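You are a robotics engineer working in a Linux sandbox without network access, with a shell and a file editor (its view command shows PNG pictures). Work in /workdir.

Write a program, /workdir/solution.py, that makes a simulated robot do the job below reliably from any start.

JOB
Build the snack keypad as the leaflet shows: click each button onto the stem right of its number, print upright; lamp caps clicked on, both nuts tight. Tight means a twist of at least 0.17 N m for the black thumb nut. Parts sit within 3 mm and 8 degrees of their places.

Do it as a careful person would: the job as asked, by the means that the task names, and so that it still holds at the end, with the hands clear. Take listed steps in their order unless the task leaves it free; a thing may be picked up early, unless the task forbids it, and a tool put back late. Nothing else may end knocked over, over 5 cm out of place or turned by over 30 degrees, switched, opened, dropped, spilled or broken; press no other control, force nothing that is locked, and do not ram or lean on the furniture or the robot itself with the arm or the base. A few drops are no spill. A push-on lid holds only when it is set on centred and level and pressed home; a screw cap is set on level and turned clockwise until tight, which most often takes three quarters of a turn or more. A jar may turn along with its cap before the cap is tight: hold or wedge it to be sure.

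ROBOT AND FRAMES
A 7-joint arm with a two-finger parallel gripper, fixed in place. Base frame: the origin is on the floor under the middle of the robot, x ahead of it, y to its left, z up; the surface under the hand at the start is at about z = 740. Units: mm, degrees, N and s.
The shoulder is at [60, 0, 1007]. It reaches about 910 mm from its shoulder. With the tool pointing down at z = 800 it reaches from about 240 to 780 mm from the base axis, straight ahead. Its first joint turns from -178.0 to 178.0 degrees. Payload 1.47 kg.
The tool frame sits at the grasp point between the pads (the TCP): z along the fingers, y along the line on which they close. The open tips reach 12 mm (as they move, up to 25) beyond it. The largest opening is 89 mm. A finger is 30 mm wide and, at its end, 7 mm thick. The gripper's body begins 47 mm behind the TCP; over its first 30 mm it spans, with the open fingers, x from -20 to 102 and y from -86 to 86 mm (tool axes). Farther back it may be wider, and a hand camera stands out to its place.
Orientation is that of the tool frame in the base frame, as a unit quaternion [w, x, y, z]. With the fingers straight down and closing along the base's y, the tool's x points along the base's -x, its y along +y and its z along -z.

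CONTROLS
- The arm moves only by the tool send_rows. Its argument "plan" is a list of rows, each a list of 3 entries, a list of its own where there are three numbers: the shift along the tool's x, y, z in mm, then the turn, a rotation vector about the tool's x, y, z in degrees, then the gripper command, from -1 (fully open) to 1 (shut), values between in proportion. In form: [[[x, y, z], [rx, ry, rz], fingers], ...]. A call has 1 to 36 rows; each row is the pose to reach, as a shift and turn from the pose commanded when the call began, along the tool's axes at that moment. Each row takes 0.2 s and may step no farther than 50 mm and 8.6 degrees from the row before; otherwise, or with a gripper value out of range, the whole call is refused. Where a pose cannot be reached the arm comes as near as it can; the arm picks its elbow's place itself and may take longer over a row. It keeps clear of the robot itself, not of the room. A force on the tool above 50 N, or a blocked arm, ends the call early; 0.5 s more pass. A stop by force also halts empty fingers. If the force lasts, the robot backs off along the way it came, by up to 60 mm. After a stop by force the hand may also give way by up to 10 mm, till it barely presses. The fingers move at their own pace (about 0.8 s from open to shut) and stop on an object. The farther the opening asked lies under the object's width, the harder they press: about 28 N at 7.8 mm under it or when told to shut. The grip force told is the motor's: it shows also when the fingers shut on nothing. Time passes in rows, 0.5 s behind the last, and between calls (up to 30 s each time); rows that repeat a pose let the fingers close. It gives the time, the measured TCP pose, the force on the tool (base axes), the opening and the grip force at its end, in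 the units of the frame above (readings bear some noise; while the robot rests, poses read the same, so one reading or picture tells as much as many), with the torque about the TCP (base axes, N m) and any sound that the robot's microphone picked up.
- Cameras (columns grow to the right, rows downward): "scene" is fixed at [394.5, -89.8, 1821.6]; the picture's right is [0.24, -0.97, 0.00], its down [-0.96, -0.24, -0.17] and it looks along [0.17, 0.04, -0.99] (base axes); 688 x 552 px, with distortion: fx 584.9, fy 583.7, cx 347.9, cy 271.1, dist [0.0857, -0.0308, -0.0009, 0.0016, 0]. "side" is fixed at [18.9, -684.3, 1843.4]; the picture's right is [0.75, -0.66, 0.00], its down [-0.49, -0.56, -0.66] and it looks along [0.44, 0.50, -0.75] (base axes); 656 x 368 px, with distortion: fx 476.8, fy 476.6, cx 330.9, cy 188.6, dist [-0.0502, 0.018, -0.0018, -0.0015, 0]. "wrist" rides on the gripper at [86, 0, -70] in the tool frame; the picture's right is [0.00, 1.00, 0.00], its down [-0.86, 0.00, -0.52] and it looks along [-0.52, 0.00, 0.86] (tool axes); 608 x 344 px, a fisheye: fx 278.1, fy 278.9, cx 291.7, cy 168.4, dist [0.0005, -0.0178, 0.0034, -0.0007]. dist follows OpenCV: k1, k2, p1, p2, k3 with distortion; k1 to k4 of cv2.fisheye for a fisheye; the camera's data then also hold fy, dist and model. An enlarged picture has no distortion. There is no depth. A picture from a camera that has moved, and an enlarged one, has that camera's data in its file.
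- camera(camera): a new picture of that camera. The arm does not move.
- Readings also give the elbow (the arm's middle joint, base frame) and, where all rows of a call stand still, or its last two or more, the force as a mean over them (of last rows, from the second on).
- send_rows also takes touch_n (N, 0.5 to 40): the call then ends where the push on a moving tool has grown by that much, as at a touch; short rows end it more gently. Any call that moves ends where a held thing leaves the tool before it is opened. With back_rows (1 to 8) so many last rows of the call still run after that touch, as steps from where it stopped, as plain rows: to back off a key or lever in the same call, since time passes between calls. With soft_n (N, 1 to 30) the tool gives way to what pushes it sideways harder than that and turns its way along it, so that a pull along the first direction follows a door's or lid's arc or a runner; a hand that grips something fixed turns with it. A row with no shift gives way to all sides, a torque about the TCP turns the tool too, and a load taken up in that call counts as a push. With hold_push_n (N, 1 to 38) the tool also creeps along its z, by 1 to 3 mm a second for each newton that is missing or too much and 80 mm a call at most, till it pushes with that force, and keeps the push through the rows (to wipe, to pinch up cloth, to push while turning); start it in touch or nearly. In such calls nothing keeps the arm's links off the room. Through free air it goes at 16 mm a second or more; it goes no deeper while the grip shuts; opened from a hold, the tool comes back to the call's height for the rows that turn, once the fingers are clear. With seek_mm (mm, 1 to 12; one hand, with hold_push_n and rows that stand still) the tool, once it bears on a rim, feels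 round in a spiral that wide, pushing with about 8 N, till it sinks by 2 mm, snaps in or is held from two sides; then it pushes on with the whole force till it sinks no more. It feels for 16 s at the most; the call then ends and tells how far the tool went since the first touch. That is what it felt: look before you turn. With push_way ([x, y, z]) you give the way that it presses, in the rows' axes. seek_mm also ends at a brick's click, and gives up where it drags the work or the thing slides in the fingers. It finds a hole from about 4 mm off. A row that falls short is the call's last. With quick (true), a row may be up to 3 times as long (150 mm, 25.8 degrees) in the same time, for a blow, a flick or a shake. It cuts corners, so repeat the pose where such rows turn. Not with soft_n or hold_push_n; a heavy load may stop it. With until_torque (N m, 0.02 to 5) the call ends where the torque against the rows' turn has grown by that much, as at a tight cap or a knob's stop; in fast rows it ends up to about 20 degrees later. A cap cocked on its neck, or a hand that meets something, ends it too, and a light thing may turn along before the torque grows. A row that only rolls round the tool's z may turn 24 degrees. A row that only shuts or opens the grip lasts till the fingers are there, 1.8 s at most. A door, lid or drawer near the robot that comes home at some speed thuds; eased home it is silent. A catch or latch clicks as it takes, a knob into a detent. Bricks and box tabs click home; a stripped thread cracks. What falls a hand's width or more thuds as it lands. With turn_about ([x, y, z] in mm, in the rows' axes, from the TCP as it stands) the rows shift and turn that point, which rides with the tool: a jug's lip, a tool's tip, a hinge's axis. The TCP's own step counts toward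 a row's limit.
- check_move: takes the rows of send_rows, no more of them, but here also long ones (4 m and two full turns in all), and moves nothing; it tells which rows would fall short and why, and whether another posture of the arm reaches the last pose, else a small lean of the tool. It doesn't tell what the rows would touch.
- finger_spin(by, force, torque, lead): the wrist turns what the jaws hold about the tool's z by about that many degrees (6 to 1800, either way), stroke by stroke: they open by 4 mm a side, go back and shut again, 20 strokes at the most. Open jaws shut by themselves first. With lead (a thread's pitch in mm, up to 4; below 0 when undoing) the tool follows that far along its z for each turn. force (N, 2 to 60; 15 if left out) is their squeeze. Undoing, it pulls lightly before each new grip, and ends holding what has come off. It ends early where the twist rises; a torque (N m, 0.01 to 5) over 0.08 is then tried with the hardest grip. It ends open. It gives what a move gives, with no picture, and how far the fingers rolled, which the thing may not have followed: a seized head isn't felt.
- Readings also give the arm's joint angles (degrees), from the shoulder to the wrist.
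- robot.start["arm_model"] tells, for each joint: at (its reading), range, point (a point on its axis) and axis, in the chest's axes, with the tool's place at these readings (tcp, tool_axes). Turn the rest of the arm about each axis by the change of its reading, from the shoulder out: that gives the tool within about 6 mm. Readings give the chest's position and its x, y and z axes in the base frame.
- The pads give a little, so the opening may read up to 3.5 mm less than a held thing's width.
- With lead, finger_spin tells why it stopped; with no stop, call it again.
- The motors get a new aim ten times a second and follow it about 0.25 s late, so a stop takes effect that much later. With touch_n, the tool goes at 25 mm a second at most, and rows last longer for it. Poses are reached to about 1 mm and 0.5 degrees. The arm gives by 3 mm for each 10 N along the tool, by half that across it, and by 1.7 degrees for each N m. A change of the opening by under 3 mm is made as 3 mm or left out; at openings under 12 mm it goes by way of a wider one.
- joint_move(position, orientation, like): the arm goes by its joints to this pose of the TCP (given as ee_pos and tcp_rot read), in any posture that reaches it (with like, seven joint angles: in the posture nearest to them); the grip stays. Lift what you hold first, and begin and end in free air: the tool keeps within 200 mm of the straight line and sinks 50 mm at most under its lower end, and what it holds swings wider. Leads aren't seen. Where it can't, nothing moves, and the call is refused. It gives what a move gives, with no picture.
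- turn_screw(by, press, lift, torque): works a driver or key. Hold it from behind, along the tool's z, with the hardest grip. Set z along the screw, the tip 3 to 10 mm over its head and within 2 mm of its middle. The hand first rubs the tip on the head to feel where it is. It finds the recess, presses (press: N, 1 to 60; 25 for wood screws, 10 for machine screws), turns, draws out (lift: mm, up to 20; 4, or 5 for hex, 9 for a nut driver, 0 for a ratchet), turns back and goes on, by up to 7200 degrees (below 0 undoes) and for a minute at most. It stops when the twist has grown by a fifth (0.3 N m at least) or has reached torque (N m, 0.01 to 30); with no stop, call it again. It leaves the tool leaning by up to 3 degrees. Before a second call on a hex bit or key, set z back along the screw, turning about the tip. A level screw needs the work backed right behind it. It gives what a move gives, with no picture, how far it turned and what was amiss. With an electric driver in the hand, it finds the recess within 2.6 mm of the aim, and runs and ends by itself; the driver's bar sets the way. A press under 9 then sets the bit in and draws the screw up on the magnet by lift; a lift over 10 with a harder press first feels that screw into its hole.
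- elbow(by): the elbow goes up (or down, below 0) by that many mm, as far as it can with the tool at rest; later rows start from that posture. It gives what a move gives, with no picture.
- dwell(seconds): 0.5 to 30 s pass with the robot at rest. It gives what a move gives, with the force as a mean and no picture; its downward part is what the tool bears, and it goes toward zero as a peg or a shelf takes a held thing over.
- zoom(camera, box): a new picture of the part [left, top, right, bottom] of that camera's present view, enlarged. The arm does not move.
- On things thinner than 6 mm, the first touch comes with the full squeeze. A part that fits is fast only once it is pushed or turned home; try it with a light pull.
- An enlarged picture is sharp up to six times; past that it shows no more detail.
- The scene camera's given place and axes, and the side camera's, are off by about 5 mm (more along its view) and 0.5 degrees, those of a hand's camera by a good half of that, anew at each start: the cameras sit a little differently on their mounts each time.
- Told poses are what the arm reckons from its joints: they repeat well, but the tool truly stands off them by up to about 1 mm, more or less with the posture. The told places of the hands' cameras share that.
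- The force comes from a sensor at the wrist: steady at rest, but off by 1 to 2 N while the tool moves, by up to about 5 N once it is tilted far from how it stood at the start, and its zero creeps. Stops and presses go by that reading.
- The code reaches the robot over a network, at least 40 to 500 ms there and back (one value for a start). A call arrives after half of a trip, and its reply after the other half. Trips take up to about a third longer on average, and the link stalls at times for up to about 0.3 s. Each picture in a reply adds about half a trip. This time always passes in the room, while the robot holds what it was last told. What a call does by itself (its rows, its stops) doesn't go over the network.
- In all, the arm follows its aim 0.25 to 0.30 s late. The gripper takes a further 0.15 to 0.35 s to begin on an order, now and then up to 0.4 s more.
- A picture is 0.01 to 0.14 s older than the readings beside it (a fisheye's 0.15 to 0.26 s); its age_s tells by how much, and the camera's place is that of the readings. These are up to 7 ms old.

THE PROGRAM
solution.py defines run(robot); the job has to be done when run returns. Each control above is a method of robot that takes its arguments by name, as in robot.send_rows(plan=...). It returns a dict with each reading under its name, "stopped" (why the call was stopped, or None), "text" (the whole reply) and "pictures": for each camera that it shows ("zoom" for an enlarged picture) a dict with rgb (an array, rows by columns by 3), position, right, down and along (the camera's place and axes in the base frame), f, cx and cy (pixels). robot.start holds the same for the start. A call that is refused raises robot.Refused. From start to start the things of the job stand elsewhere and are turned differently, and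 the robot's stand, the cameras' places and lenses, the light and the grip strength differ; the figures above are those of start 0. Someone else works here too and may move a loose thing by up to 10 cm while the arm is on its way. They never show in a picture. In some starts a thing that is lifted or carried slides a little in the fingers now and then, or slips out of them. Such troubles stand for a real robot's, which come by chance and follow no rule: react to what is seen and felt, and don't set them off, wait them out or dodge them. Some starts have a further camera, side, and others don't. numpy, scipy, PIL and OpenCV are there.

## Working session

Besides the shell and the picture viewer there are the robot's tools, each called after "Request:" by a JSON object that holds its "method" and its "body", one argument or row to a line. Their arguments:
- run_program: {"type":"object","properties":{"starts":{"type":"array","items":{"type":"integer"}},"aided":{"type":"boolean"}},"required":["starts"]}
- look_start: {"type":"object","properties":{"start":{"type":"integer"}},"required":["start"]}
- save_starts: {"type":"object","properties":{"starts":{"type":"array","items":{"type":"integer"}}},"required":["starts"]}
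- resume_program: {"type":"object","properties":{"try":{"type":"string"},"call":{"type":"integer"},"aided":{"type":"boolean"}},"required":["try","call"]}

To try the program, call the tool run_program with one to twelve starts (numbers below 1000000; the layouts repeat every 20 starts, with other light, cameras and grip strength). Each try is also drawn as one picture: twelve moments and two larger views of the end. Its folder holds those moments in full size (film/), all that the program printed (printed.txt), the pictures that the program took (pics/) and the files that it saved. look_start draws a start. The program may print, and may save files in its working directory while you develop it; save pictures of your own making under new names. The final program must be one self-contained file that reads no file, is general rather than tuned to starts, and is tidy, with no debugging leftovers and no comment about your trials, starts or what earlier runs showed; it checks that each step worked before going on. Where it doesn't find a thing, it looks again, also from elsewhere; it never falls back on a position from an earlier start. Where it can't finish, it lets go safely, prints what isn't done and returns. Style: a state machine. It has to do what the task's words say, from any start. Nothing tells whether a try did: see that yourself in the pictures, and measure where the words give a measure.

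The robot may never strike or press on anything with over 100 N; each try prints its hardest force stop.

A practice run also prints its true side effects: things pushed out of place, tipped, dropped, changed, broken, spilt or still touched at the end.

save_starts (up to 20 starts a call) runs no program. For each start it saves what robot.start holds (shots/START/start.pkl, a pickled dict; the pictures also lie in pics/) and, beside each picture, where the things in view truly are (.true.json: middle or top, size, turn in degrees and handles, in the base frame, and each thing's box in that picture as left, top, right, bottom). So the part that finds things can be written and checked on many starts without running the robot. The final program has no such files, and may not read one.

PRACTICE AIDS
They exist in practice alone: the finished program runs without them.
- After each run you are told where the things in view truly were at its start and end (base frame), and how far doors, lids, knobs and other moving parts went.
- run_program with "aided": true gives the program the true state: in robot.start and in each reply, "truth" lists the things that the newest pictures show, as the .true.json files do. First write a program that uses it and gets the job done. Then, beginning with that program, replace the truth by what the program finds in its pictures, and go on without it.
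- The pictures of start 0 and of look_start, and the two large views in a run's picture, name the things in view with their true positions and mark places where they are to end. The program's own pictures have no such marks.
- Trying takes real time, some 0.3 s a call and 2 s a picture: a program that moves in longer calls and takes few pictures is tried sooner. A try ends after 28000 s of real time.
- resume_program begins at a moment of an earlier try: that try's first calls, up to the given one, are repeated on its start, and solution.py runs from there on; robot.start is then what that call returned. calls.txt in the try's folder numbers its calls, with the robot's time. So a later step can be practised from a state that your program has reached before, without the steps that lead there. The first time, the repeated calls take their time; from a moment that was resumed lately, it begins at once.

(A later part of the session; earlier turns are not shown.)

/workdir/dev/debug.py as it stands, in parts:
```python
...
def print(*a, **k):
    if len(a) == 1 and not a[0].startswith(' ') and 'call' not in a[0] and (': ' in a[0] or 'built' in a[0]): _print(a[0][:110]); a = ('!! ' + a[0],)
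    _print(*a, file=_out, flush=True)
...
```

```bash
cd /workdir; cat > dev/sheet.py <<'E'
import glob, cv2, numpy as np, os, sys
d, lo, hi = sys.argv[1], int(sys.argv[2]), int(sys.argv[3])
calls=[l.split() for l in open(d+'/calls.txt') if l.strip() and l.split()[0].isdigit()]
kinds=[c[3] for c in calls]
pics=sorted(glob.glob(d+'/pics/*_zoom.png'),key=lambda p:int(os.path.basename(p).split('_')[0]))
zs=[i for i,k in enumerate(kinds) if k=='zoom']
tiles=[]
for z,p in zip(zs[::-1],pics[::-1]):
    if lo<=int(calls[z][0])<=hi:
        im=cv2.imread(p)
        t=cv2.resize(im,(256,int(256*im.shape[0]/im.shape[1])),interpolation=cv2.INTER_AREA)
        c=np.zeros((205,256,3),np.uint8); h=min(205,t.shape[0]); o=(t.shape[0]-h)//2; c[:h]=t[o:o+h]
        cv2.putText(c,calls[z][0]+' p'+os.path.basename(p).split('_')[0],(4,20),cv2.FONT_HERSHEY_SIMPLEX,0.6,(0,255,255),2)
        tiles.insert(0,c)
while len(tiles)%6: tiles.append(np.zeros_like(tiles[0]))
cv2.imwrite(sys.argv[4],np.vstack([np.hstack(tiles[i:i+6]) for i in range(0,len(tiles),6)]))
E
for s in 526 532; do echo == $s; awk '$1>=600{printf "%s:%s ", $1, substr($4,1,2)}' runs/043_start$s/calls.txt; echo; done; sed -n 1363,1565p solution.py
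```

```text
== 526
600:se 601:jo 602:dw 603:zo 604:jo 605:dw 606:zo 607:se 608:se 609:se 610:se 611:jo 612:dw 613:zo 614:zo 615:jo 616:dw 617:zo 618:se 619:jo 620:dw 621:zo 622:zo 623:se 624:se 625:se 626:jo 627:dw 628:zo 629:se 630:se 631:se 632:se 633:zo 634:se 635:se 636:se 637:se 638:zo 639:se 640:jo 641:dw 642:se 643:zo 644:zo 645:se 646:se 647:se 648:jo 649:dw 650:se 651:zo 652:se 653:se 654:se 655:se 656:se 657:zo 658:se 659:se 660:se 661:se 662:zo 663:se 664:jo 665:dw 666:zo 667:zo 668:se 669:se 670:se 671:jo 672:dw 673:se 674:zo 675:se 676:se 677:se 678:se 679:se 680:se 681:zo 682:se 683:se 684:se 685:se 686:zo 687:jo 688:dw 689:zo 690:jo 691:dw 692:zo 693:se 694:jo 695:dw 696:zo 697:zo 698:se 699:se 700:se 701:jo 702:dw 703:zo 704:zo 705:se 706:se 707:se 708:se 709:se 710:se 711:se 712:jo 713:dw 714:zo 715:jo 716:dw 717:zo 718:se 719:jo 720:dw 721:se 722:zo 723:zo 724:se 725:jo 726:dw 727:zo 728:se 729:jo 730:dw 731:zo 732:zo 733:se 734:se 735:se 736:jo 737:se 738:se 739:jo 740:dw 741:zo 742:zo 743:zo 744:zo 745:jo 746:dw 747:zo 748:zo 749:jo 750:dw 751:zo 752:se 753:jo 754:dw 755:zo 756:zo 757:se 758:se 759:se 760:jo 761:dw 762:zo 763:se 764:se 765:se 766:se 767:se 768:fi 769:fi 770:fi 771:fi 772:se 773:zo 774:jo 775:dw 776:zo 777:zo 778:zo 779:zo 780:jo 781:dw 782:zo 783:zo 784:zo 785:zo 786:jo 787:dw 788:zo 789:jo 790:dw 791:zo 792:jo 793:dw 794:zo 795:jo 796:dw 797:zo 798:jo 799:dw 800:zo 801:jo 802:dw 803:zo 804:jo 805:dw 806:zo 807:jo 808:dw 809:zo 810:jo 811:dw 812:zo 813:jo 814:dw 815:zo 816:jo 817:dw 818:zo 819:jo 820:dw 821:zo 822:jo 823:dw 824:zo 825:zo 826:zo 827:zo 828:jo 829:dw 830:zo 831:zo 832:zo 833:zo 834:jo 835:dw 836:zo 837:jo 838:dw 839:zo 840:jo 841:dw 842:zo 843:jo 844:dw 845:zo 846:jo 847:dw 848:zo 849:jo 850:dw 851:zo 852:jo 853:dw 854:zo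 855:jo 856:dw 857:zo 858:jo 859:dw 860:zo 861:jo 862:dw 863:zo 864:jo 865:dw 866:zo 867:jo 868:dw 869:zo 870:jo 871:dw 872:zo 873:zo 874:jo 875:dw 876:zo 877:se 878:se 879:se 880:jo 881:dw 882:jo 883:dw 884:se 885:zo 886:se 887:se 888:jo 889:dw 890:zo 891:zo 892:zo 893:zo 894:jo 895:dw 896:zo 897:zo 898:zo 899:zo 900:jo 901:dw 902:zo 903:jo 904:dw 905:zo 906:jo 907:dw 908:zo 909:jo 910:dw 911:zo 912:jo 913:dw 914:zo 915:jo 916:dw 917:zo 918:jo 919:dw 920:zo 921:jo 922:dw 923:zo 924:jo 925:dw 926:zo 927:jo 928:dw 929:zo 930:jo 931:dw 932:zo 933:jo 934:dw 935:zo 936:se 937:se 
== 532
600:se 601:jo 602:dw 603:zo 604:zo 605:se 606:se 607:se 608:se 609:jo 610:dw 611:se 612:zo 613:se 614:se 615:se 616:se 617:se 618:jo 619:dw 620:se 621:zo 622:zo 623:jo 624:dw 625:zo 626:se 627:jo 628:dw 629:zo 630:zo 631:se 632:se 633:se 634:jo 635:dw 636:se 637:zo 638:jo 639:dw 640:se 641:zo 642:se 643:se 644:se 645:se 646:jo 647:dw 648:zo 649:zo 650:jo 651:dw 652:zo 653:se 654:jo 655:dw 656:zo 657:zo 658:se 659:se 660:se 661:jo 662:se 663:se 664:jo 665:dw 666:zo 667:zo 668:zo 669:zo 670:jo 671:dw 672:zo 673:jo 674:dw 675:zo 676:zo 677:zo 678:zo 679:jo 680:dw 681:zo 682:jo 683:dw 684:zo 685:jo 686:dw 687:zo 688:jo 689:dw 690:zo 691:jo 692:dw 693:zo 694:jo 695:dw 696:zo 697:jo 698:dw 699:zo 700:jo 701:dw 702:zo 703:jo 704:dw 705:zo 706:se 707:se 708:dw 709:zo 710:jo 711:dw 712:zo 713:jo 714:dw 715:zo 716:jo 717:dw 718:zo 719:zo 720:jo 721:dw 722:zo 723:jo 724:dw 725:zo 726:jo 727:dw 728:zo 729:zo 730:zo 731:zo 732:jo 733:dw 734:zo 735:jo 736:dw 737:zo 738:zo 739:zo 740:zo 741:jo 742:dw 743:zo 744:jo 745:dw 746:zo 747:jo 748:dw 749:zo 750:jo 751:dw 752:zo 753:jo 754:dw 755:zo 756:jo 757:dw 758:zo 759:jo 760:dw 761:zo 762:jo 763:dw 764:zo 765:jo 766:dw 767:zo 768:se 769:se 770:dw 771:zo 772:jo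 773:dw 774:zo 775:jo 776:dw 777:zo 778:jo 779:dw 780:zo 781:zo 782:jo 783:dw 784:zo 785:jo 786:dw 787:zo 788:jo 789:dw 790:zo 791:zo 792:zo 793:zo 794:jo 795:dw 796:zo 797:zo 798:zo 799:zo 800:jo 801:dw 802:zo 803:jo 804:dw 805:zo 806:jo 807:dw 808:zo 809:jo 810:dw 811:zo 812:jo 813:dw 814:zo 815:jo 816:dw 817:zo 818:jo 819:dw 820:zo 821:jo 822:dw 823:zo 824:jo 825:dw 826:zo 827:se 828:se 829:dw 830:zo 831:jo 832:dw 833:zo 834:jo 835:dw 836:zo 837:jo 838:dw 839:zo 840:zo 841:jo 842:dw 843:zo 844:jo 845:dw 846:zo 847:se 848:se 
# ---------------------------------------------------------------- the job

ON_FLOOR = (1.5, 1.5, 0.01, 0.01, 0.01, 3)
PART_LOAD = np.array([[0, 0, 0, 14.0]])
LIGHT_PULL = 6.0
TIGHT, TOP_UP = 0.21, 0.27  # N m: a nut must reach the first; it gets the second if the fingers hold
REFIND_AT = 2
# How often a state may be entered for one step before the job is given up.
MOST_VISITS, USUAL_MOST_VISITS = {"recover": 9, "search": 9, "plan": 18, "lift_plate": 9}, 100


class Job:
    """The state machine: each state does one step, checks it and gives the next state."""

    def __init__(self, robot):
        self.robot, self.arm = robot, Arm(robot)
        self.bench = self.planner = None
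        self.calibrated = False
        self.side = 1 if self.arm.pose.at[1] < 0 else -1
        self.part = self.move = self.held = None
        self.fast = False  # whether the part last taken has clicked on or come tight
        self.faults = []
        self.visits = collections.Counter()

    @property
    def left_to_do(self):
        return STEPS[len(self.bench.fitted):] if self.bench else STEPS

    @property
    def name(self):
        return next(iter(self.left_to_do), "the end")

    @property
    def setbacks(self):
        return self.visits["recover"]

    def run(self):
        state = self.find_board
        while state:
            self.visits[state.__name__] += 1
            if self.visits[state.__name__] > MOST_VISITS.get(state.__name__, USUAL_MOST_VISITS):
                print(f"{self.name}: too many tries to {state.__name__.replace('_', ' ')}")
                state = self.give_up
            try:
                state = state()
            except (Setback, self.robot.Refused) as trouble:
                print(f"{self.name}: {trouble}")
                state = self.recover

    # ---- helpers

    def park(self):
        """Swings the arm aside, out of the scene camera's way, to the other side each time."""
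        self.side = -self.side
        goal = self.arm.joints.aloft(70 * self.side)
        if self.planner:
            self.planner.travel(goal)
        else:
            self.arm.swing(goal, self.arm.joints.posture(goal))

    def table_map(self, camera="scene"):
        self.park()
        views = self.arm.overview() if camera == "scene" else self.arm.sweep()
        return Map(views, (600, 0, TABLE_HEIGHT + 18), 400, 750)

    def go_look(self, point, sight, distance):
        self.planner.travel(self.planner.viewpoint(point, sight, distance))

    def glance(self, point, half=100, lost_colour=None):
        """Notes the loose parts round a point in a wide wrist picture."""
        view, middle = self.arm.look(point, half), (*point[:2], self.bench.height(MAT_TOP + 10))
        view.hide(spheres_at(self.arm.pose, self.arm.load))
        self.bench.note(Map([view], middle, half * 1.3, half * 1.3), lost_colour)

    def take(self, pose, grasp, width, load, deeper=0.0):
        """Goes down from the hover and closes the fingers on a thing."""
        self.fast = False
        touched = self.arm.line(grasp.shifted(-UP * deeper), step=5, touch_n=4)
        if touched and self.arm.pose.at[2] - grasp.at[2] > 1.5:
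            raise Setback("the fingers met something on the way down")
        self.arm.grip(0)
        if abs(self.arm.width - width) > 2:
            raise Setback(f"the fingers closed to {self.arm.width} mm instead of {width} mm")
        self.held = self.arm.pose.inverse() @ pose
        self.held.at[1] = (grasp.inverse() @ pose).at[1]
        self.arm.load = spheres_at(self.held, load)

    @property
    def holding(self):
        return self.held is not None and self.arm.width > 10

    def check_hold(self):
        if not self.holding:
            raise Setback("it slipped out of the fingers")

    def let_go(self, slack):
        """Eases off, opens the fingers a little and rises."""
        self.arm.ease_off()
        self.arm.grip(min(self.arm.width + slack, Arm.WIDEST))
        self.held, self.arm.load = None, np.zeros((0, 4))
        self.arm.lift(HOVER, step=10, rest=3)

    def pull_lightly(self):
        """Lifts the held thing and tells whether it came; one that resists is let go where it is."""
        arm = self.arm
        pull = LIGHT_PULL + max(arm.reading["contact_force"][2], 0)
        resists = arm.line(arm.pose.shifted(UP * HOVER), step=5, touch_n=pull, soft_n=3)
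        self.check_hold()
        if resists:
            self.let_go(RELEASE_SLACK)
        return not resists

    def come_down(self, goal):
        """Goes down to a pose in stages, as each one takes out some of the error of the last."""
        for rise in (7, 3, 0):
            if self.arm.line(goal.shifted(UP * rise), step=5, touch_n=4):
                raise Setback("it met something on the way down")
        self.check_hold()

    def over_release(self):
        """How far the hand is over the pose at which the held thing is home."""
        return self.arm.pose.at[2] - self.move.release.at[2]

    # ---- states: finding the way about

    def find_board(self):
        """Finds the mat and the board: from above, and every third time with the wrist camera."""
        camera = "wrist" if self.setbacks % 3 == REFIND_AT else "scene"
        chart = self.table_map(camera)
        for _ in range(2):  # with the colour cast taken out, more of the mat may show
            cells = chart.mat_cells()
            if cells is None:
                raise Setback("the mat is not seen")
            self.arm.casts[camera] += chart.balance(cells)
        board = chart.panel("green", BOARD, TABLE_HEIGHT - TABLE_TOP)
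        if board is None:
            raise Setback("the board is not seen")
        mat, mat_half = chart.rectangle(cells, board.at[2] + MAT_TOP)
        if 2 * mat_half[1] < 0.95 * MAT_LENGTH and self.setbacks < REFIND_AT:
            raise Setback("the mat is not all in view")
        self.bench = Bench(board, mat, mat_half)
        self.planner = Planner(self.arm, self.bench)
        return self.calibrate

    def calibrate(self):
        """Looks at the board from all round, to find its exact place and how the cameras are off."""
        arm, bench, views = self.arm, self.bench, []
        for heading, tilt, aside in ((90, 0, 0), (0, 0, 70), (0, 20, 0), (0, 45, 0), (0, 0, -70), (-90, 0, 0)):
            rot = hand(bench.board.yaw + heading, tilt)
            self.planner.travel(Pose(bench.board.place(EY * aside) - rot @ (Arm.CAMERA_AT + [-75, 0, 195]), rot))
            views.append(arm.look(bench.board.at, 105))
        mount_error, board, miss = calibrate(views, bench.board)
        if miss > 2.5:
            raise Setback("the views of the board do not agree")
        arm.mount_error, arm.scene_error = mount_error, board @ bench.board.inverse()
        bench.board, bench.mat = board, arm.scene_error @ bench.mat
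        chart = Map(views, board.at + UP * MAT_TOP, 130, 200)
        arm.casts["wrist"] += chart.balance(chart.covered & ~bench.over_panel(chart))
        self.calibrated = True
        return self.search

    def refind_board(self):
        """Measures the board again, with what is fitted on it, in case it was moved."""
        bench, shape = self.bench, board_shape(self.bench.fitted)
        chart = self.table_map()
        board = chart.panel("white" if "plate" in bench.fitted else "green", shape, bench.board.at[2]) or bench.board
        self.go_look(board.at, -UP, 230)
        view = self.arm.look(board.at, 125)
        board, match = fit_shape([view], shape, slide_shape(view, shape, board, 8)[0], ON_FLOOR)
        if match > GOOD_MATCH and np.linalg.norm(board.at - bench.board.at) + abs(board.yaw - bench.board.yaw) > 1.5:
            if self.holding and self.move.fits:
                self.move.release = board @ bench.board.inverse() @ self.move.release
            bench.board = board
        return self.next_step

    def next_step(self):
        """Goes on with the held thing, but sets it down for a new grip at every third setback; else with the next."""
        if not self.left_to_do:
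            return self.finish
        if self.holding and self.name == "plate":
            return self.lay_plate if self.setbacks % 3 else self.put_back_plate
        if self.holding:
            return self.align if self.move.fits and self.setbacks % 3 else self.set_down
        return self.find_plate if self.name == "plate" else self.choose_part

    def search(self):
        """Looks over the whole table: from above, and every third time with the wrist camera."""
        bench, colour = self.bench, COLOURS.get(self.name)
        if self.visits["search"] % 3:
            chart = self.table_map()
            bench.note_large_things(chart)
            bench.note(chart, colour)
            return self.next_step
        bench.false_spots = []
        for x, y in itertools.product((60, -110, -260), (360, 120, -120, -360)):
            place = bench.mat.place((x, y if x != -110 else -y, 0))
            with contextlib.suppress(Setback):
                self.go_look(place, -UP, 260)
                self.glance(place, 160, colour)
        return self.next_step

    # ---- states: caps, buttons and nuts
```

View /workdir/runs/043_start532/film.png

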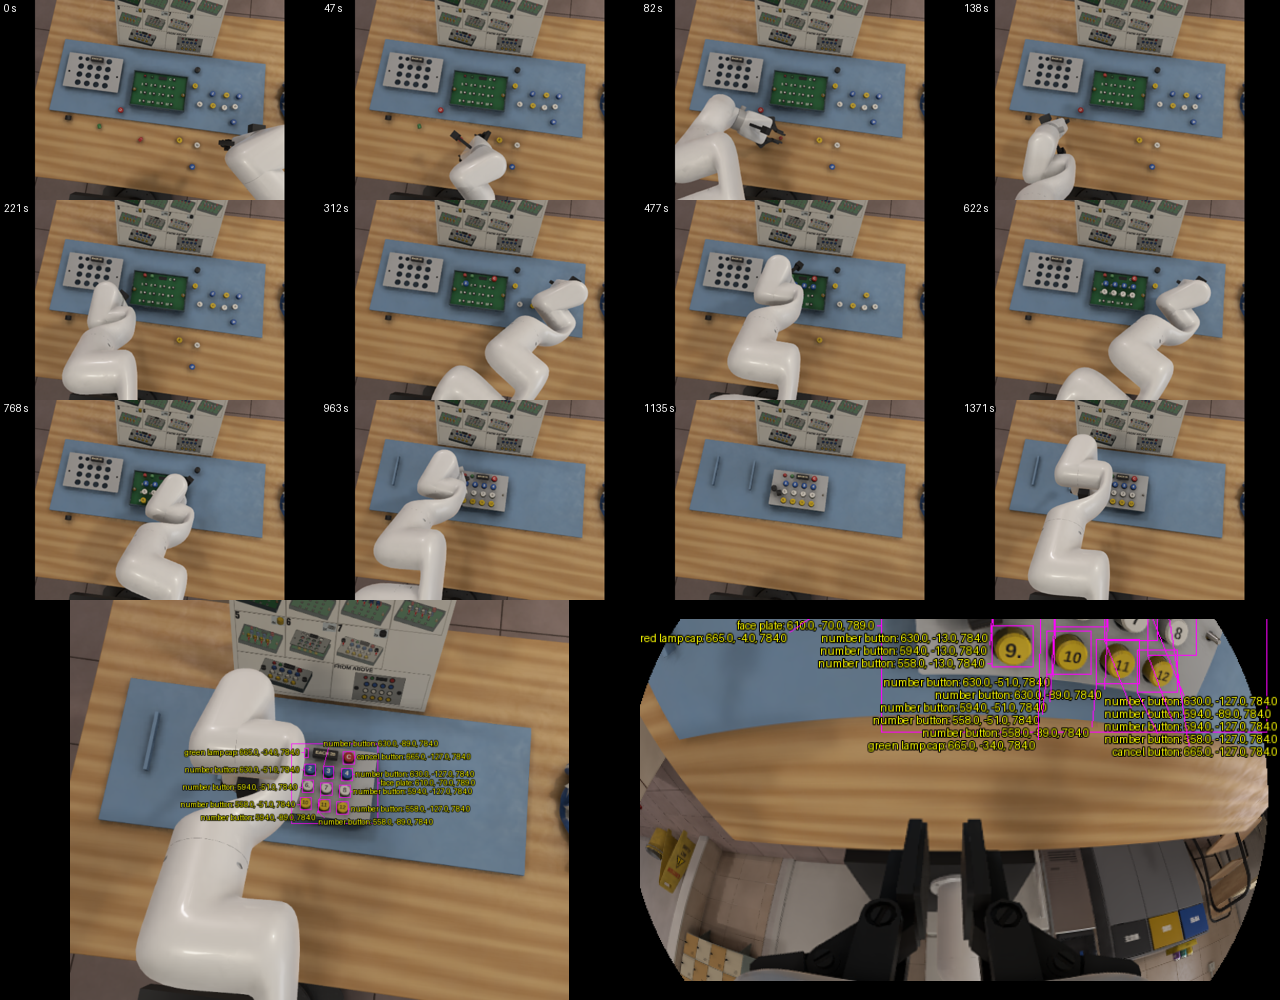

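View /workdir/runs/043_start526/film.png

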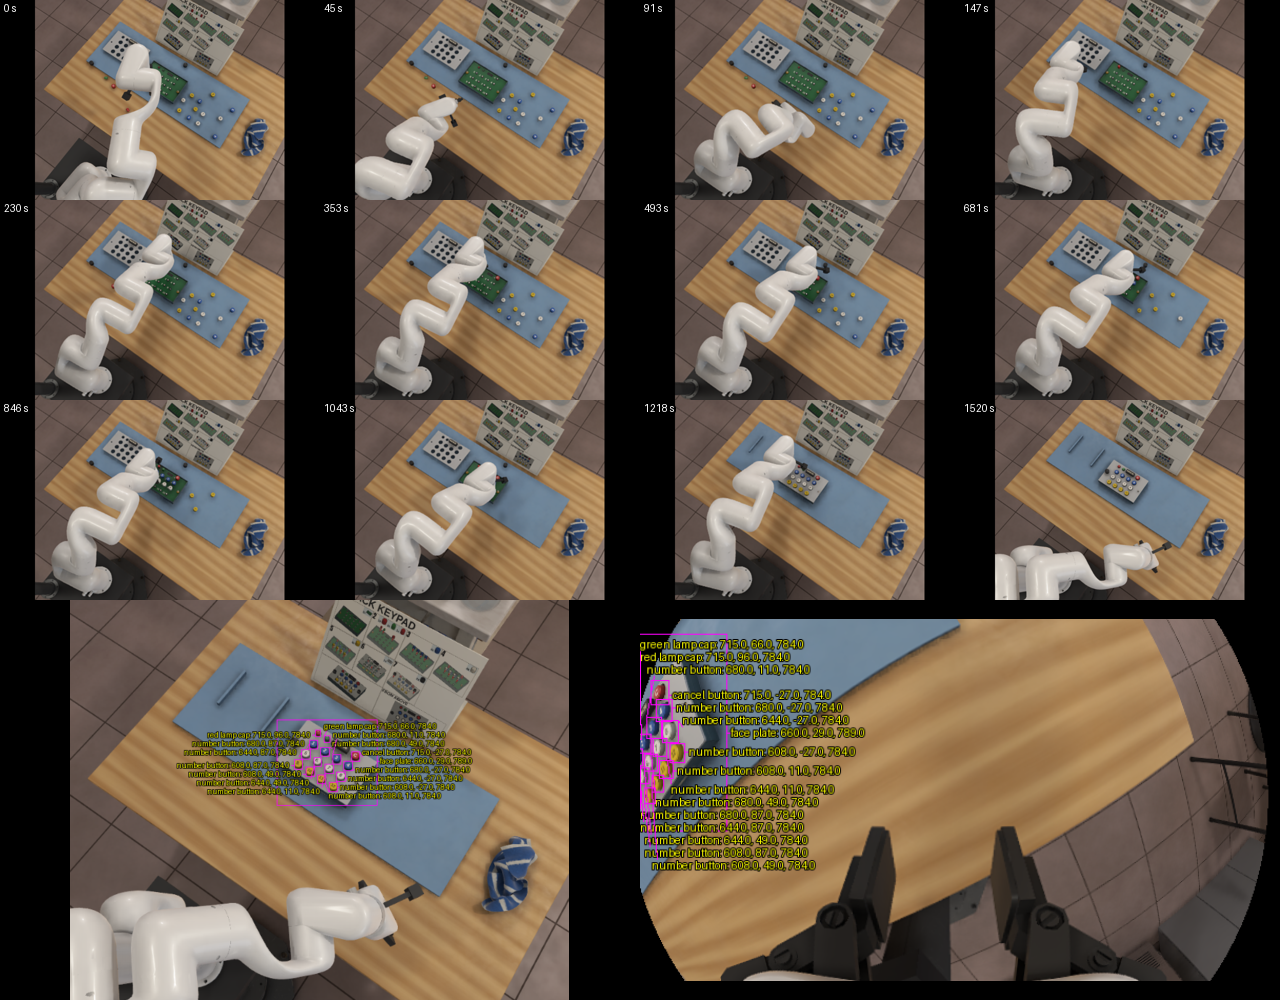

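```bash
cd /workdir; python3 dev/sheet.py runs/043_start532 645 722 /tmp/a.png; python3 dev/sheet.py runs/043_start526 714 751 /tmp/b.png; python3 - <<'E'
import cv2,numpy as np
a=cv2.imread('/tmp/a.png');b=cv2.imread('/tmp/b.png')
cv2.imwrite('/tmp/a.png',a[:1025]);print(a.shape,b.shape)
E
sed -n '/^def locate/,/^def measure_hold/p' solution.py | head -150; sed -n 1565,1653p solution.py; awk '$1>=728 && $1<=742' runs/043_start526/calls.txt; awk '$1>=655 && $1<=666' runs/043_start532/calls.txt
```

```text
(1025, 1536, 3) (615, 1536, 3)
def locate(views, guesses, colour, floors):
    """The kind, label and pose of the part that fits the views best, and its agreement with each.

    The first view is from above. A print that can be read tells which end of a button is its top.
    """
    found = []
    for (kind, guess), flip in itertools.product(guesses, (0, 180)):
        for pose, doubt in resting_poses(views, kind, guess @ Pose(np.zeros(3), turn(EX * flip)), colour, floors):
            seen, marks = zip(*[nudged(view, kind, pose, colour) for view in views])
            doubt += 0.05 * (kind is not BUTTON and pose.lean > 150)
            doubt += 0.3 * (kind is NUT and any(hole_in_top(view, kind, pose) for view in views))
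            doubt += 0.02 * max(np.sum((s.at - pose.at) ** 2) for s in seen)
            found.append((np.mean(marks) - doubt, kind, pose, seen, marks))
    found.sort(key=lambda f: -f[0])
    for merit, kind, pose, seen, marks in found[:5]:
        slant, k = min((angle_between(view.camera.at - pose.at, pose.axis), k) for k, view in enumerate(views))
        if kind is BUTTON and slant < 65 and merit > found[0][0] - 0.25:
            label, turned = read_print(views[k], seen[k], [name for name in PRINTS if COLOURS[name] == colour])
            if label:
                return kind, label, Pose(pose.at, toward(pose.axis, turned.rot)), marks
    _, kind, pose, _, marks = found[0]
    return kind, None, pose, marks


def measure_hold(view, part, expected):

    def choose_part(self):
        """What lies on a panel is in the way and comes first; a mere spot beside the mat comes last."""
        def order(part):
            known = part.kind is not None and (part.kind is not BUTTON or part.label is not None)
            on_panel = part.pose.at[2] > self.bench.height(0)
            doubtful = part.kind is None and self.bench.beside_mat(part.pose.at)
            return (not on_panel, doubtful, not known, part.kind is not None,
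                    np.linalg.norm(part.pose.at - self.arm.pose.at))

        self.part = min((part for part in self.bench.parts if part.could_be(self.name)), key=order, default=None)
        if self.part is None:
            return self.search
        return self.plan if self.part.kind else self.examine

    def examine(self):
        """Measures a part from above and from the side, and reads its print."""
        part, bench, arm = self.part, self.bench, self.arm
        self.go_look(part.pose.at, -UP, 175)
        self.glance(part.pose.at, lost_colour=part.colour if part.pose.at[2] > bench.height(0) else None)
        if part not in bench.parts:
            bench.false_spots.append(part.pose.at)
            return self.look_elsewhere
        views, tint = [arm.look(part.pose.at, 26)], bench.tint(part.colour, part.pose.at)
        kinds = list(dict.fromkeys(KINDS[name] for name in COLOURS if COLOURS[name] == part.colour))
        guesses = rough_poses(views[0], kinds, tint, part.pose.at)
        pose = guesses[0][1]
        outward = (pose.at - arm.joints.shoulder) * [1, 1, 0]
        open_side = outward if np.linalg.norm(outward) < 600 else -outward
        for side in (pose.axis, -pose.axis) if pose.lean > 45 else (open_side,):
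            self.go_look(pose.at, -unit(level(bearing(side)) + UP * 1.1), 160)
            views.append(arm.look(pose.at, 26))
        kind, label, pose, marks = locate(views, guesses, tint, bench.floors_near(pose.at, 14))
        if sum(mark > GOOD_MATCH for mark in marks) < 2:
            bench.parts.remove(part)
            if max(marks) < GOOD_MATCH:
                bench.false_spots.append(part.pose.at)
            return self.look_elsewhere
        if bench.floors_near(pose.at, 30)[:2] != bench.floors_near(pose.at, -30)[:2]:
            bench.note_mat_edge(views)
        part.kind, part.label, part.pose = kind, label, pose
        return self.choose_part

    def look_elsewhere(self):
        """A place has proved empty, so things may have moved: now and then the whole table is searched anew."""
        return self.search if self.visits["look_elsewhere"] % 6 == 1 else self.choose_part

    def plan(self):
        """Chooses how to take the part; where there is no room, it deals with a neighbour first."""
        part, bench = self.part, self.bench
        self.move = None
        if part.kind is not BUTTON or part.label == self.name:
            bench.drop_panel_spots()
            self.move = self.planner.fitting(part, self.name)
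        if self.move:
            return self.pick
        near = bench.parts_near(bench.seat(self.name).at) + bench.parts_near(part.pose.at)
        for bold, self.part in itertools.product((False, True), near):
            if self.part.kind is None:
                return self.examine
            self.move = self.planner.restaging(self.part, bold)
            if self.move:
                return self.pick
        part.kind = part.label = None
        raise Setback("there is no way to take it")

    def pick(self):
        part, arm = self.part, self.arm
        held = self.move.pick.inverse() @ part.pose
        width = grip_width(part.kind, held)
        arm.grip(width + self.move.slack)
        self.planner.travel(self.move.pick.shifted(UP * HOVER))
        self.glance(part.pose.at, 70)
        tint = self.bench.tint(part.colour, part.pose.at)
        seen, match = nudged(arm.look(part.pose.at, 26), part.kind, part.pose, tint)
        if match < GOOD_MATCH or np.linalg.norm(seen.at - part.pose.at) > 2.8:
            raise Setback("a part is no longer where it was")
        self.bench.confirm(part)
        part.pose, grasp = seen, seen @ held.inverse()
        if self.bench.space(part).hand_room(grasp, width + self.move.slack) < 0.3:
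            return self.choose_part
        self.take(seen, grasp, width, PART_LOAD, deeper=0.8 * (seen.lean > 1))
        self.bench.parts.remove(part)
        if not self.pull_lightly():
            self.move.release = grasp
            return self.verify
        return self.align if self.move.fits else self.set_down

    def set_down(self):
728 1107.2 s send_rows
729 1111.3 s joint_move
730 1112.3 s dwell
731 1112.4 s zoom
732 1112.5 s zoom
733 1115.4 s send_rows
734 1117.0 s send_rows
735 1119.9 s send_rows
736 1121.7 s joint_move
737 1123.3 s send_rows
738 1125.5 s send_rows
739 1127.9 s joint_move
740 1129.0 s dwell
741 1129.1 s zoom
742 1129.2 s zoom
655 1118.7 s dwell
656 1118.8 s zoom
657 1119.0 s zoom
658 1121.9 s send_rows
659 1123.7 s send_rows
660 1126.6 s send_rows
661 1128.2 s joint_move
662 1129.9 s send_rows
663 1132.2 s send_rows
664 1135.0 s joint_move
665 1136.1 s dwell
666 1136.2 s zoom
```

View /tmp/a.png

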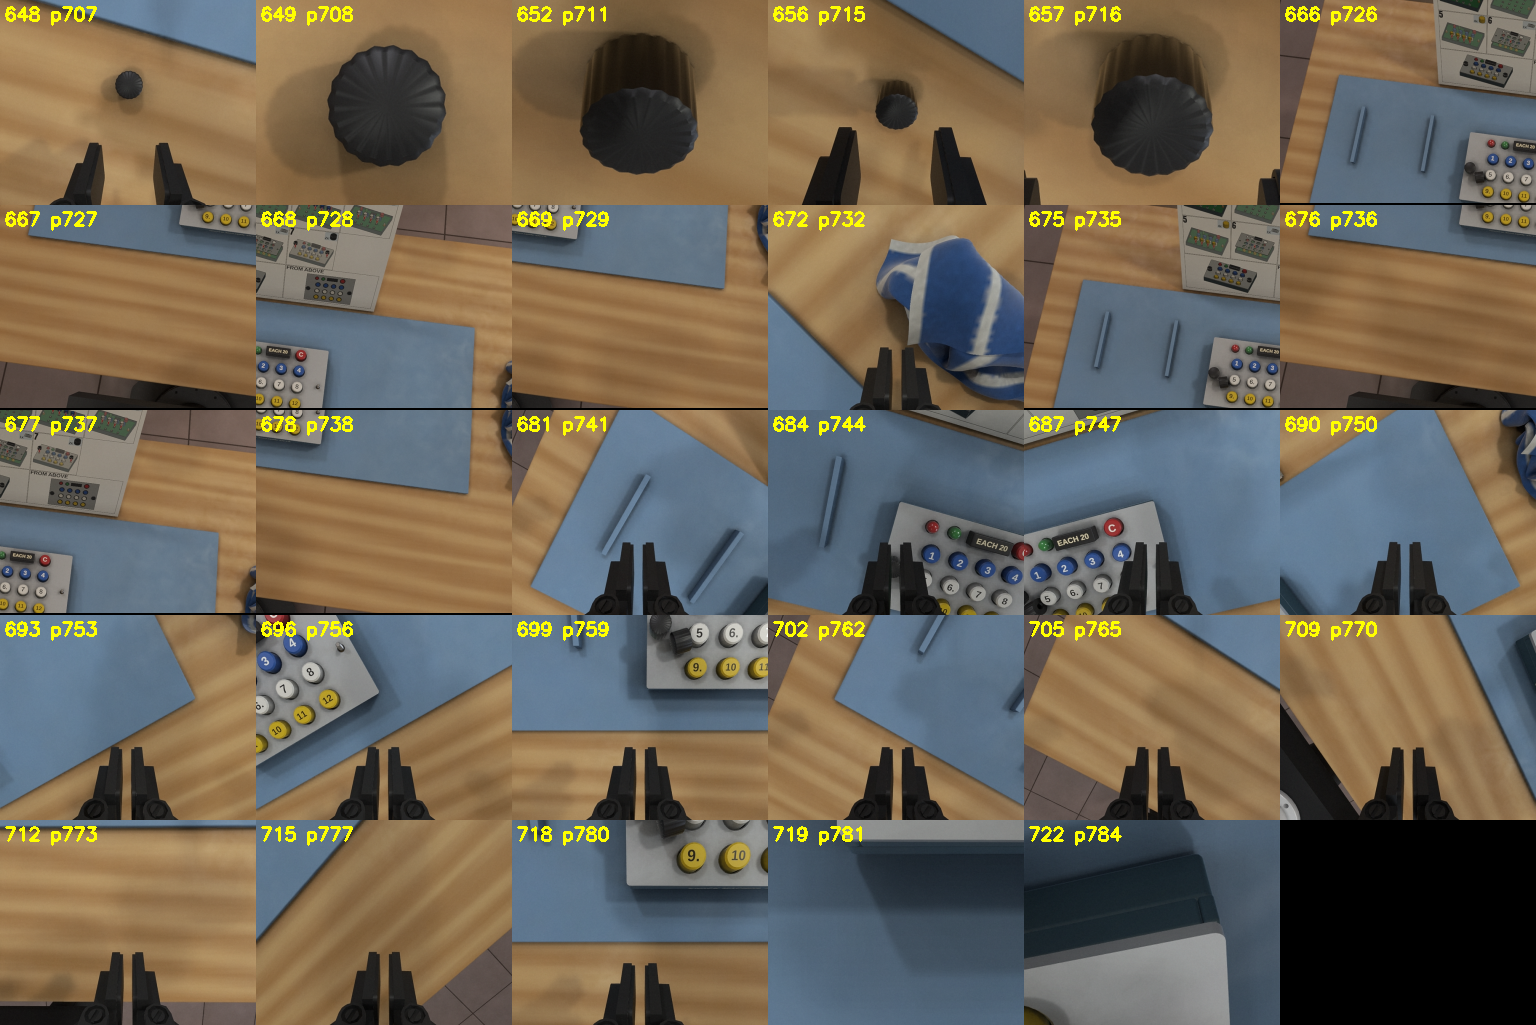

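View /tmp/b.png

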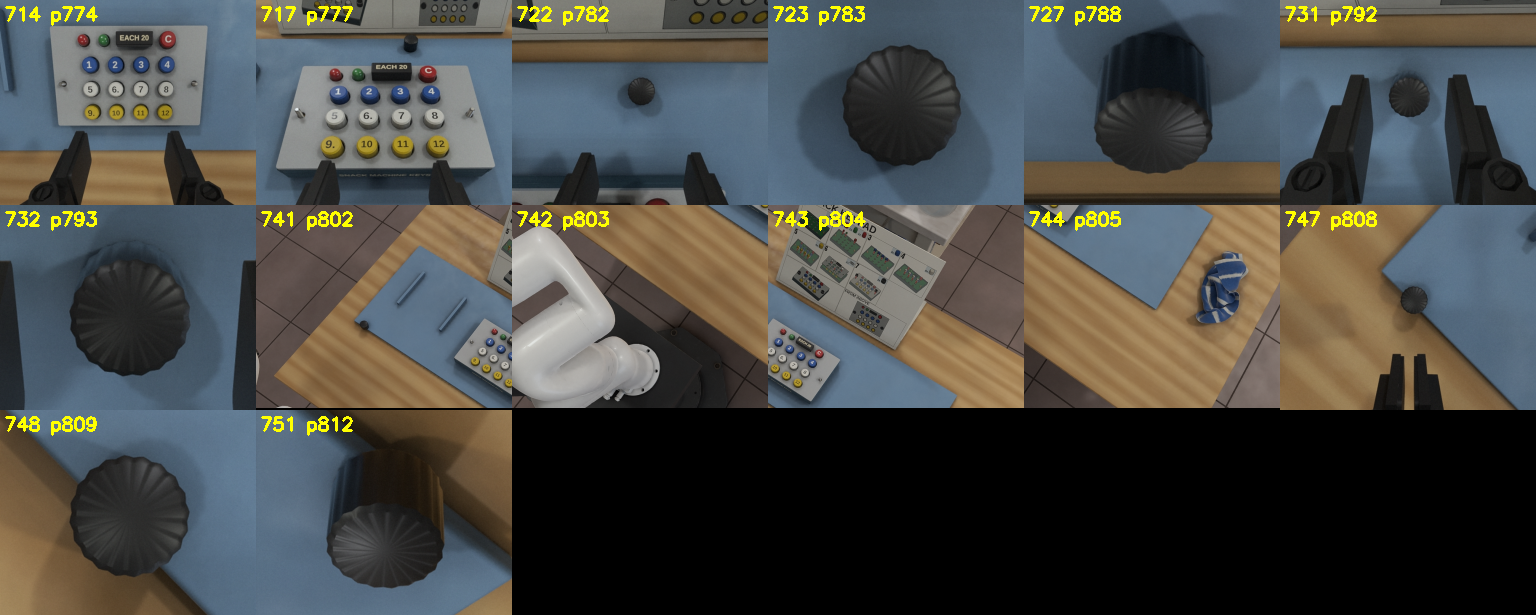

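```bash
cd /workdir; sed -n '/^class Bench/,/^# ---------------------------------------------------------------- the arm/p' solution.py; sed -n '/    def spots/,/^# ----/p' solution.py | head -60; sed -n '/    def travel/,/^    def [a-z_]*(self.*part/p' solution.py | head -70; sed -n '/    def swing/,/^$/p;/    def line/,/^$/p;/    def move/,/^$/p' solution.py
```

```text
class Bench:
    """What is known of the places of all things."""

    def __init__(self, board, mat, mat_half):
        self.board, self.mat, self.mat_half = board, mat, mat_half
        self.plate = None
        self.parts, self.fitted, self.clutter, self.rails, self.false_spots = [], [], [], [], []

    def height(self, over_board):
        return self.board.at[2] + over_board

    def post(self, name):
        """The pose of the foot of a part's stem or stud."""
        return self.board @ Pose(np.array([*{**SEATS, **STUDS}[name], 0.0]))

    def seat(self, name):
        """The pose of a part once it is fitted."""
        if name == "plate":
            return self.board @ Pose(UP * PLATE_TOP)
        return self.post(name).shifted(UP * ((PLATE_TOP if name in STUDS else SEATED_FOOT) + KINDS[name].half))

    def floors(self):
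        panels = [prism(p.at, p.at[2], PLATE_HALF, yaw=p.yaw) for p in (self.board, self.plate) if p]
        return [prism(self.mat.at, self.height(TABLE_TOP), radius=1e4),
                prism(self.mat.at, self.height(MAT_TOP), self.mat_half, 1.0, self.mat.yaw), *panels]

    def floors_near(self, point, within=0.0):
        """The heights of the floors under a point or that close beside it, lowest first."""
        return sorted(floor[2] for floor in self.floors() if gap(np.array([[*point[:2], 0, 0]]), [floor]) < within)

    def space(self, without=None, seat=None):
        """What is in the hand's way, but for the part that it handles and the seat that it is for."""
        def on_board(x, y, top, half=(0, 0), radius=0.0):
            return prism(self.board.place((x, y, 0)), self.height(top), half, radius, self.board.yaw)

        things = [part.outline() for part in self.parts if part is not without] + self.clutter + self.rails
        for side in (-1, 1):
            things += [on_board(side * 74, 0, WALL_TOP, (3, 117)), on_board(0, side * 114, WALL_TOP, (77, 3))]
        for name, (x, y) in {**SEATS, **STUDS}.items():
            if name in self.fitted:
                things.append(Part(COLOURS[name], self.seat(name), KINDS[name]).outline())
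            elif name != seat:
                things.append(on_board(x, y, STUD_TOP if name in STUDS else STEM_TOP, radius=6))
        if self.plate and seat != "plate":
            handle = self.plate.place((*HANDLE, HANDLE_TOP))
            things.append(prism(handle, handle[2], HANDLE_HALF, yaw=self.plate.yaw))
        return Space(self.floors(), things, self.mat @ Pose(EX * (self.mat_half[0] + 10)))

    def free_spots(self, part):
        """Level places well away from all other things, nearest to the part and the board first."""
        space = self.space(without=part)
        grid = sheet(self.mat @ Pose(EX * -70), self.mat_half[0] + 20, self.mat_half[1] - 60, 20).reshape(-1, 3)
        spots = [np.array([*point[:2], self.floors_near(point)[-1]]) for point in grid
                 if self.floors_near(point, 45) == self.floors_near(point, -45)
                 and gap(np.array([[*point[:2], 0, 0]]), space.things) > 55]
        return sorted((spot for spot in spots if spot[2] < self.height(MAT_TOP + 1)),
                      key=lambda spot: np.linalg.norm(spot - part.pose.at) + np.linalg.norm(spot - self.board.at))

    def over_panel(self, chart, with_plate=True):
        """Which cells of a map show the board or the plate."""
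        return np.any([chart.over_box(panel, np.add(PLATE_HALF, 2), (self.height(MAT_TOP), panel.at[2] + WALL_TOP))
                       for panel in (self.board, with_plate and self.plate) if panel], axis=0)

    def over_alike(self, chart, colour):
        """Which cells of a map show what could be taken for a lost part: fitted ones, and the plate's black handle."""
        boxes = [(self.seat(name), KINDS[name].radius, KINDS[name].half)
                 for name in self.fitted if COLOURS.get(name) == colour]
        if self.plate:
            handle = self.plate @ Pose(np.array([*HANDLE, HANDLE_TOP / 2]))
            boxes.append((handle, np.add(HANDLE_HALF, 3), HANDLE_TOP / 2))
        return np.any([chart.over_box(pose, half, (pose.at[2] - rise, pose.at[2] + rise))
                       for pose, half, rise in boxes], axis=0)

    def on_table(self, points):
        x, y, _ = np.moveaxis(self.mat.local(points), -1, 0)
        return (x < self.mat_half[0] + 5) & (x > -self.mat_half[0] - 235) & (abs(y + 25) < self.mat_half[1] + 85)

    def beside_mat(self, point):
        return abs(self.mat.local(point)[1]) > self.mat_half[1]

    def tint(self, colour, point):
        """The colour that tells a part at a point from what it lies on: a green cap is paler than the board."""
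        return "pale green" if colour == "green" and point[2] > self.height(0) else colour

    def note(self, chart, lost_colour=None):
        """Brings the loose parts up to date with a map; the panels are searched only for a lost colour."""
        def middle(point):
            return chart.views[0].at_height(point, self.floors_near(point)[-1] + 10)

        def beside(point, others, distance):
            return any(np.linalg.norm((point - other)[:2]) < distance for other in others)

        table = self.on_table(chart.points)
        spots = chart.spots(table & ~self.over_panel(chart), set(COLOURS.values()))
        if lost_colour:
            panels = self.over_panel(chart, lost_colour != "white") & ~self.over_alike(chart, lost_colour)
            tint = self.tint(lost_colour, self.board.at + UP)
            spots += [(lost_colour, point) for _, point in chart.spots(table & panels, [tint])]
        taken = [self.seat(name).at for name in self.fitted if name in KINDS] + self.false_spots
        spots = [(colour, middle(point)) for colour, point in spots
                 if not any(beside(chart.views[0].at_height(point, other[2]), [other], 12) for other in taken)
                 and gap(np.array([[*point[:2], 0, 0]]), self.clutter) > 0]
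        for part in list(self.parts):
            same = [s for s in spots if s[0] == part.colour and beside(s[1], [part.pose.at], 9 if part.kind else 16)]
            spots = [s for s in spots if not any(s is other for other in same)]
            if same and part.kind is None:
                part.pose = Pose(same[0][1])
            elif not same and chart.shows_around(part.pose.at) and part.pose.at[2] < self.height(0):
                self.parts.remove(part)
        known = [part.pose.at for part in self.parts]
        self.parts += [Part(colour, Pose(point)) for colour, point in spots if not beside(point, known, 17)]

    def confirm(self, part):
        """Keeps a part that is known to be there, in place of whatever a map made of it."""
        self.parts = [other for other in self.parts if np.linalg.norm(other.pose.at - part.pose.at) > 15] + [part]
        self.false_spots = [spot for spot in self.false_spots if np.linalg.norm(spot - part.pose.at) > 30]

    def drop_panel_spots(self):
        """Forgets the spots on the panels that might have been a lost part, once that is found."""
        self.parts = [part for part in self.parts if part.kind or part.pose.at[2] < self.height(0)]

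    def parts_near(self, point):
        """The loose parts that may be in the hand's way at a point, nearest first."""
        ranked = sorted(self.parts, key=lambda part: np.linalg.norm(part.pose.at - point))
        return [part for part in ranked if np.linalg.norm(part.pose.at - point) < 50]

    def note_large_things(self, chart):
        """Finds the plate, while it is loose, and anything else that is big, in a map of the whole table."""
        if "plate" not in self.fitted:
            height = self.height(RAIL_TOP + PLATE_THICK)
            self.plate = chart.panel("white", PLATE, height, self.on_table(chart.points)) or self.plate
        near_mat = np.all(abs(self.mat.local(chart.points)[..., :2]) < self.mat_half + [0, 250], axis=-1)
        boxes = [chart.rectangle(cells, self.height(MAT_TOP))
                 for cells in chart.clutter(near_mat & ~self.over_panel(chart))]
        self.clutter = [prism(pose.at, self.height(TABLE_TOP + 70), half, 5, pose.yaw) for pose, half in boxes]

    def note_mat_edge(self, views):
        edges = Shape(block((*-self.mat_half, TABLE_TOP - MAT_TOP), (*self.mat_half, 0), spacing=1.5))
        self.mat, _ = fit_shape(views, edges, self.mat, (3, 3, 0.01, 0.01, 0.01, 0.01), reaches=(2, 1, 0.5))


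# ---------------------------------------------------------------- the arm
    def spots(self, allowed, colours):
        """The colour and place of each patch of a part's size, clearest first."""
        disc = cv2.getStructuringElement(cv2.MORPH_ELLIPSE, (19, 19)).astype(np.float32)
        peaks = []
        for colour in sorted(colours):
            share = (colour_share(self.tones, colour) * (self.covered & allowed)).astype(np.float32)
            inside = cv2.GaussianBlur(cv2.filter2D(share, -1, disc / disc.sum()), (0, 0), 2)
            smooth = np.pad(cv2.blur(share, (7, 7)), 24)
            for cell in np.argwhere((inside > 0.25) & (inside == cv2.dilate(inside, np.uint8(disc)))):
                ring = np.array([smooth[tuple(cell + 24 + np.int32(level(a)[:2] * 23))] for a in range(0, 360, 20)])
                clear = inside[tuple(cell)] - ring.mean() - 0.7 * np.minimum(ring[:9], ring[9:]).max()
                peaks.append((clear * (0.7 if colour in ("white", "black") else 1), colour, self.points[tuple(cell)]))
        spots = []
        for clear, colour, point in sorted(peaks, key=lambda p: -p[0]):
            if clear > 0.36 and all(np.linalg.norm(point - other) > 19 for _, other in spots):
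                spots.append((colour, point))
        return spots


# ---------------------------------------------------------------- finding the board
    def travel(self, goal, detour=True):
        """Takes the hand up, across and down to a pose, clear of everything; if need be by way of a high one."""
        high = self.joints.aloft(self.joints.azimuth(goal.at))
        for leave, highest in ((0, 30), (30, 60), (40, 120), (120, 200)):
            if leave and self.arm.pose.at[2] < high.at[2] - 20:
                self.arm.move(self.raised(self.arm.pose, leave))
            way = self.way_to(goal, self.arm.angles, highest)
            if way:
                self.arm.swing(*way)
                if way[0].at[2] > goal.at[2]:
                    self.arm.move(goal, rest=3)
                return
        if not detour:
            raise Setback("there is no clear way for the hand")
        self.travel(high, False)
        self.travel(goal, False)


# ---------------------------------------------------------------- the job

ON_FLOOR = (1.5, 1.5, 0.01, 0.01, 0.01, 3)
PART_LOAD = np.array([[0, 0, 0, 14.0]])
LIGHT_PULL = 6.0
TIGHT, TOP_UP = 0.21, 0.27  # N m: a nut must reach the first; it gets the second if the fingers hold
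REFIND_AT = 2
# How often a state may be entered for one step before the job is given up.
MOST_VISITS, USUAL_MOST_VISITS = {"recover": 9, "search": 9, "plan": 18, "lift_plate": 9}, 100


class Job:
    """The state machine: each state does one step, checks it and gives the next state."""

    def __init__(self, robot):
        self.robot, self.arm = robot, Arm(robot)
        self.bench = self.planner = None
        self.calibrated = False
        self.side = 1 if self.arm.pose.at[1] < 0 else -1
        self.part = self.move = self.held = None
        self.fast = False  # whether the part last taken has clicked on or come tight
        self.faults = []
        self.visits = collections.Counter()

    @property
    def left_to_do(self):
        return STEPS[len(self.bench.fitted):] if self.bench else STEPS

    @property
    def name(self):
        return next(iter(self.left_to_do), "the end")

    @property
    def setbacks(self):
        return self.visits["recover"]

    def run(self):
        state = self.find_board
        while state:
            self.visits[state.__name__] += 1
            if self.visits[state.__name__] > MOST_VISITS.get(state.__name__, USUAL_MOST_VISITS):
                print(f"{self.name}: too many tries to {state.__name__.replace('_', ' ')}")
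                state = self.give_up
            try:
                state = state()
            except (Setback, self.robot.Refused) as trouble:
                print(f"{self.name}: {trouble}")
                state = self.recover

    # ---- helpers

    def park(self):
    def line(self, goal, step=30.0, rest=1, **options):
        """Moves straight to a pose."""
        start = self.pose
        shift, spin = goal.at - start.at, turn_vector(goal.rot @ start.rot.T)
        count = 1 + int(max(min(np.linalg.norm(shift) / step, 30), np.linalg.norm(spin) / 7))
        path = [Pose(start.at + shift * s, turn(spin * s) @ start.rot) for s in np.arange(1, count + 1) / count]
        return self.send(path + path[-1:] * rest, **options)

    def move(self, goal, **options):
        """Moves straight to a pose through free air."""
        if self.line(goal, **options):
            raise Setback(f"a move was stopped: {self.reading['stopped']}")

    def swing(self, goal, joints):
        """Moves by the joints to a pose, in a given posture; by rows on the same way if that is refused.

    def swing_is_clear(self, start, end):
        space, body = self.bench.space(), self.arm.body()
        return all(space.room(np.vstack([spheres_at(self.joints.forward(joints)[0], body),
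                                         self.joints.links(joints)]), 30) > 18
                   for joints in np.linspace(start, end, 16))
```

```bash
cd /workdir; cat dev/t50.py | head -40; cat dev/e50.py; ls -t dev | head -12; python3 - <<'E'
import cv2,numpy as np
a=cv2.imread('runs/043_start532/pics/759_zoom.png');b=cv2.imread('runs/043_start532/pics/726_zoom.png')
print(a.shape,b.shape)
h,w=a.shape[:2]
A=cv2.resize(a[:h//2,w//2:],None,fx=2,fy=2);h,w=b.shape[:2];B=cv2.resize(b[h//2:,w//2:],(A.shape[1],A.shape[0]))
cv2.imwrite('/tmp/a.png',np.hstack([A,B]))
E
```

```text
from lib import *
def pic(n,run='036_start501',cast=(0,0)):
    d=json.load(open(f'/workdir/runs/{run}/pics/{n:03d}_zoom.json')); d['rgb']=cv2.imread(f'/workdir/runs/{run}/pics/{n:03d}_zoom.png')[...,::-1].copy()
    return View(d,cast)
def mk():
    board=Pose(np.array([710.,30,772]))
    b=Bench(board,Pose(board.at+[25,0,-24]),np.array([160,440.])); b.fitted=STEPS[:-1]; b.plate=b.seat('plate'); return b
if __name__=='__main__':
    ims=[]
    for ns in ([842,843,844,845],[848,849,850,851],[857],[860],[870],[873],[891],[909],[928]):
        b=mk(); vs=[pic(n) for n in ns]
        ch=Map(vs,(700,30,758),200,300); c=ch.mat_cells()
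        if c is not None: ch.balance(c)
        b.note(ch,'black')
        print(ns,[(p.colour,np.round(b.board.local(p.pose.at))) for p in b.parts], [np.round(b.board.local(vs[0].at_height(p,790))) for c,p in ch.spots(b.over_panel(ch),['black'])])
        sh=colour_share(ch.tones,'black')*ch.covered
        ims.append(cv2.cvtColor((sh[100:320,150:450][::-1,::-1]*255).astype(np.uint8),cv2.COLOR_GRAY2BGR))
    save(np.vstack([np.hstack(ims[k:k+3]) for k in (0,3,6)]))

def find_board(self):
    a=self.arm; a.mount_error=Pose(np.array([0.87571943737845, -1.8206982001883159, 0.4805704081379867]),np.array([[0.999992058431957, 0.003088328805053232, 0.0025189875365575587], [-0.0030964790886569542, 0.9999899632691596, 0.0032380824878909756], [-0.0025089619907372137, -0.0032458567646700756, 0.9999915847263877]])); a.scene_error=Pose(np.array([-2.855802505154884, 3.792874531305511, 0.13075970483100718]),np.array([[0.9999967217923473, 0.0025605477068517657, 1.1828571711049835e-19], [-0.0025605477068517657, 0.9999967217923477, 2.180976323462163e-19], [1.1786095232075663e-19, 2.1851813276995255e-19, 0.9999999999999999]]))
    a.casts=dict(scene=np.array([-0.07170679569244387, 0.007873929142951964]),wrist=np.array([-0.016071957349777233, 0.0032064723968505855]))
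    b=self.bench=Bench(Pose(np.array([709.4663768905856, 30.346409881233097, 772.130685109326]),np.array([[0.9999997100489529, 0.000761512770796924, 5.569205964348844e-07], [-0.0007615127711652736, 0.9999997100488891, 6.614915271354693e-07], [-5.564167007093327e-07, -6.619154374818e-07, 0.9999999999996261]])),Pose(np.array([733.5771223163822, 29.452819239593214, 748.1307597048309]),np.array([[0.9999999998136642, 1.930471627711902e-05, 1.1828571711049835e-19], [-1.930471627711836e-05, 0.9999999998136645, 2.180976323462163e-19], [1.1841587943900193e-19, 2.182179138565623e-19, 0.9999999999999999]])),np.array([159.8218231201172, 437.86749267578125]))
    b.fitted=STEPS[:-1]; b.plate=b.seat('plate'); b.rails=[prism(np.array([755,315,0]), b.height(RAIL_TOP), PLATE_HALF)]
    self.planner=Planner(a,b); self.calibrated=True; a.opening=a.width
    return self.search
Job.find_board=find_board
sheet.py
t58.py
t57.py
e52.py
t56.py
t55.py
t54.py
t53.py
e51.py
t52.py
e50.py
t51.py
(608, 608, 3) (548, 688, 3)
```

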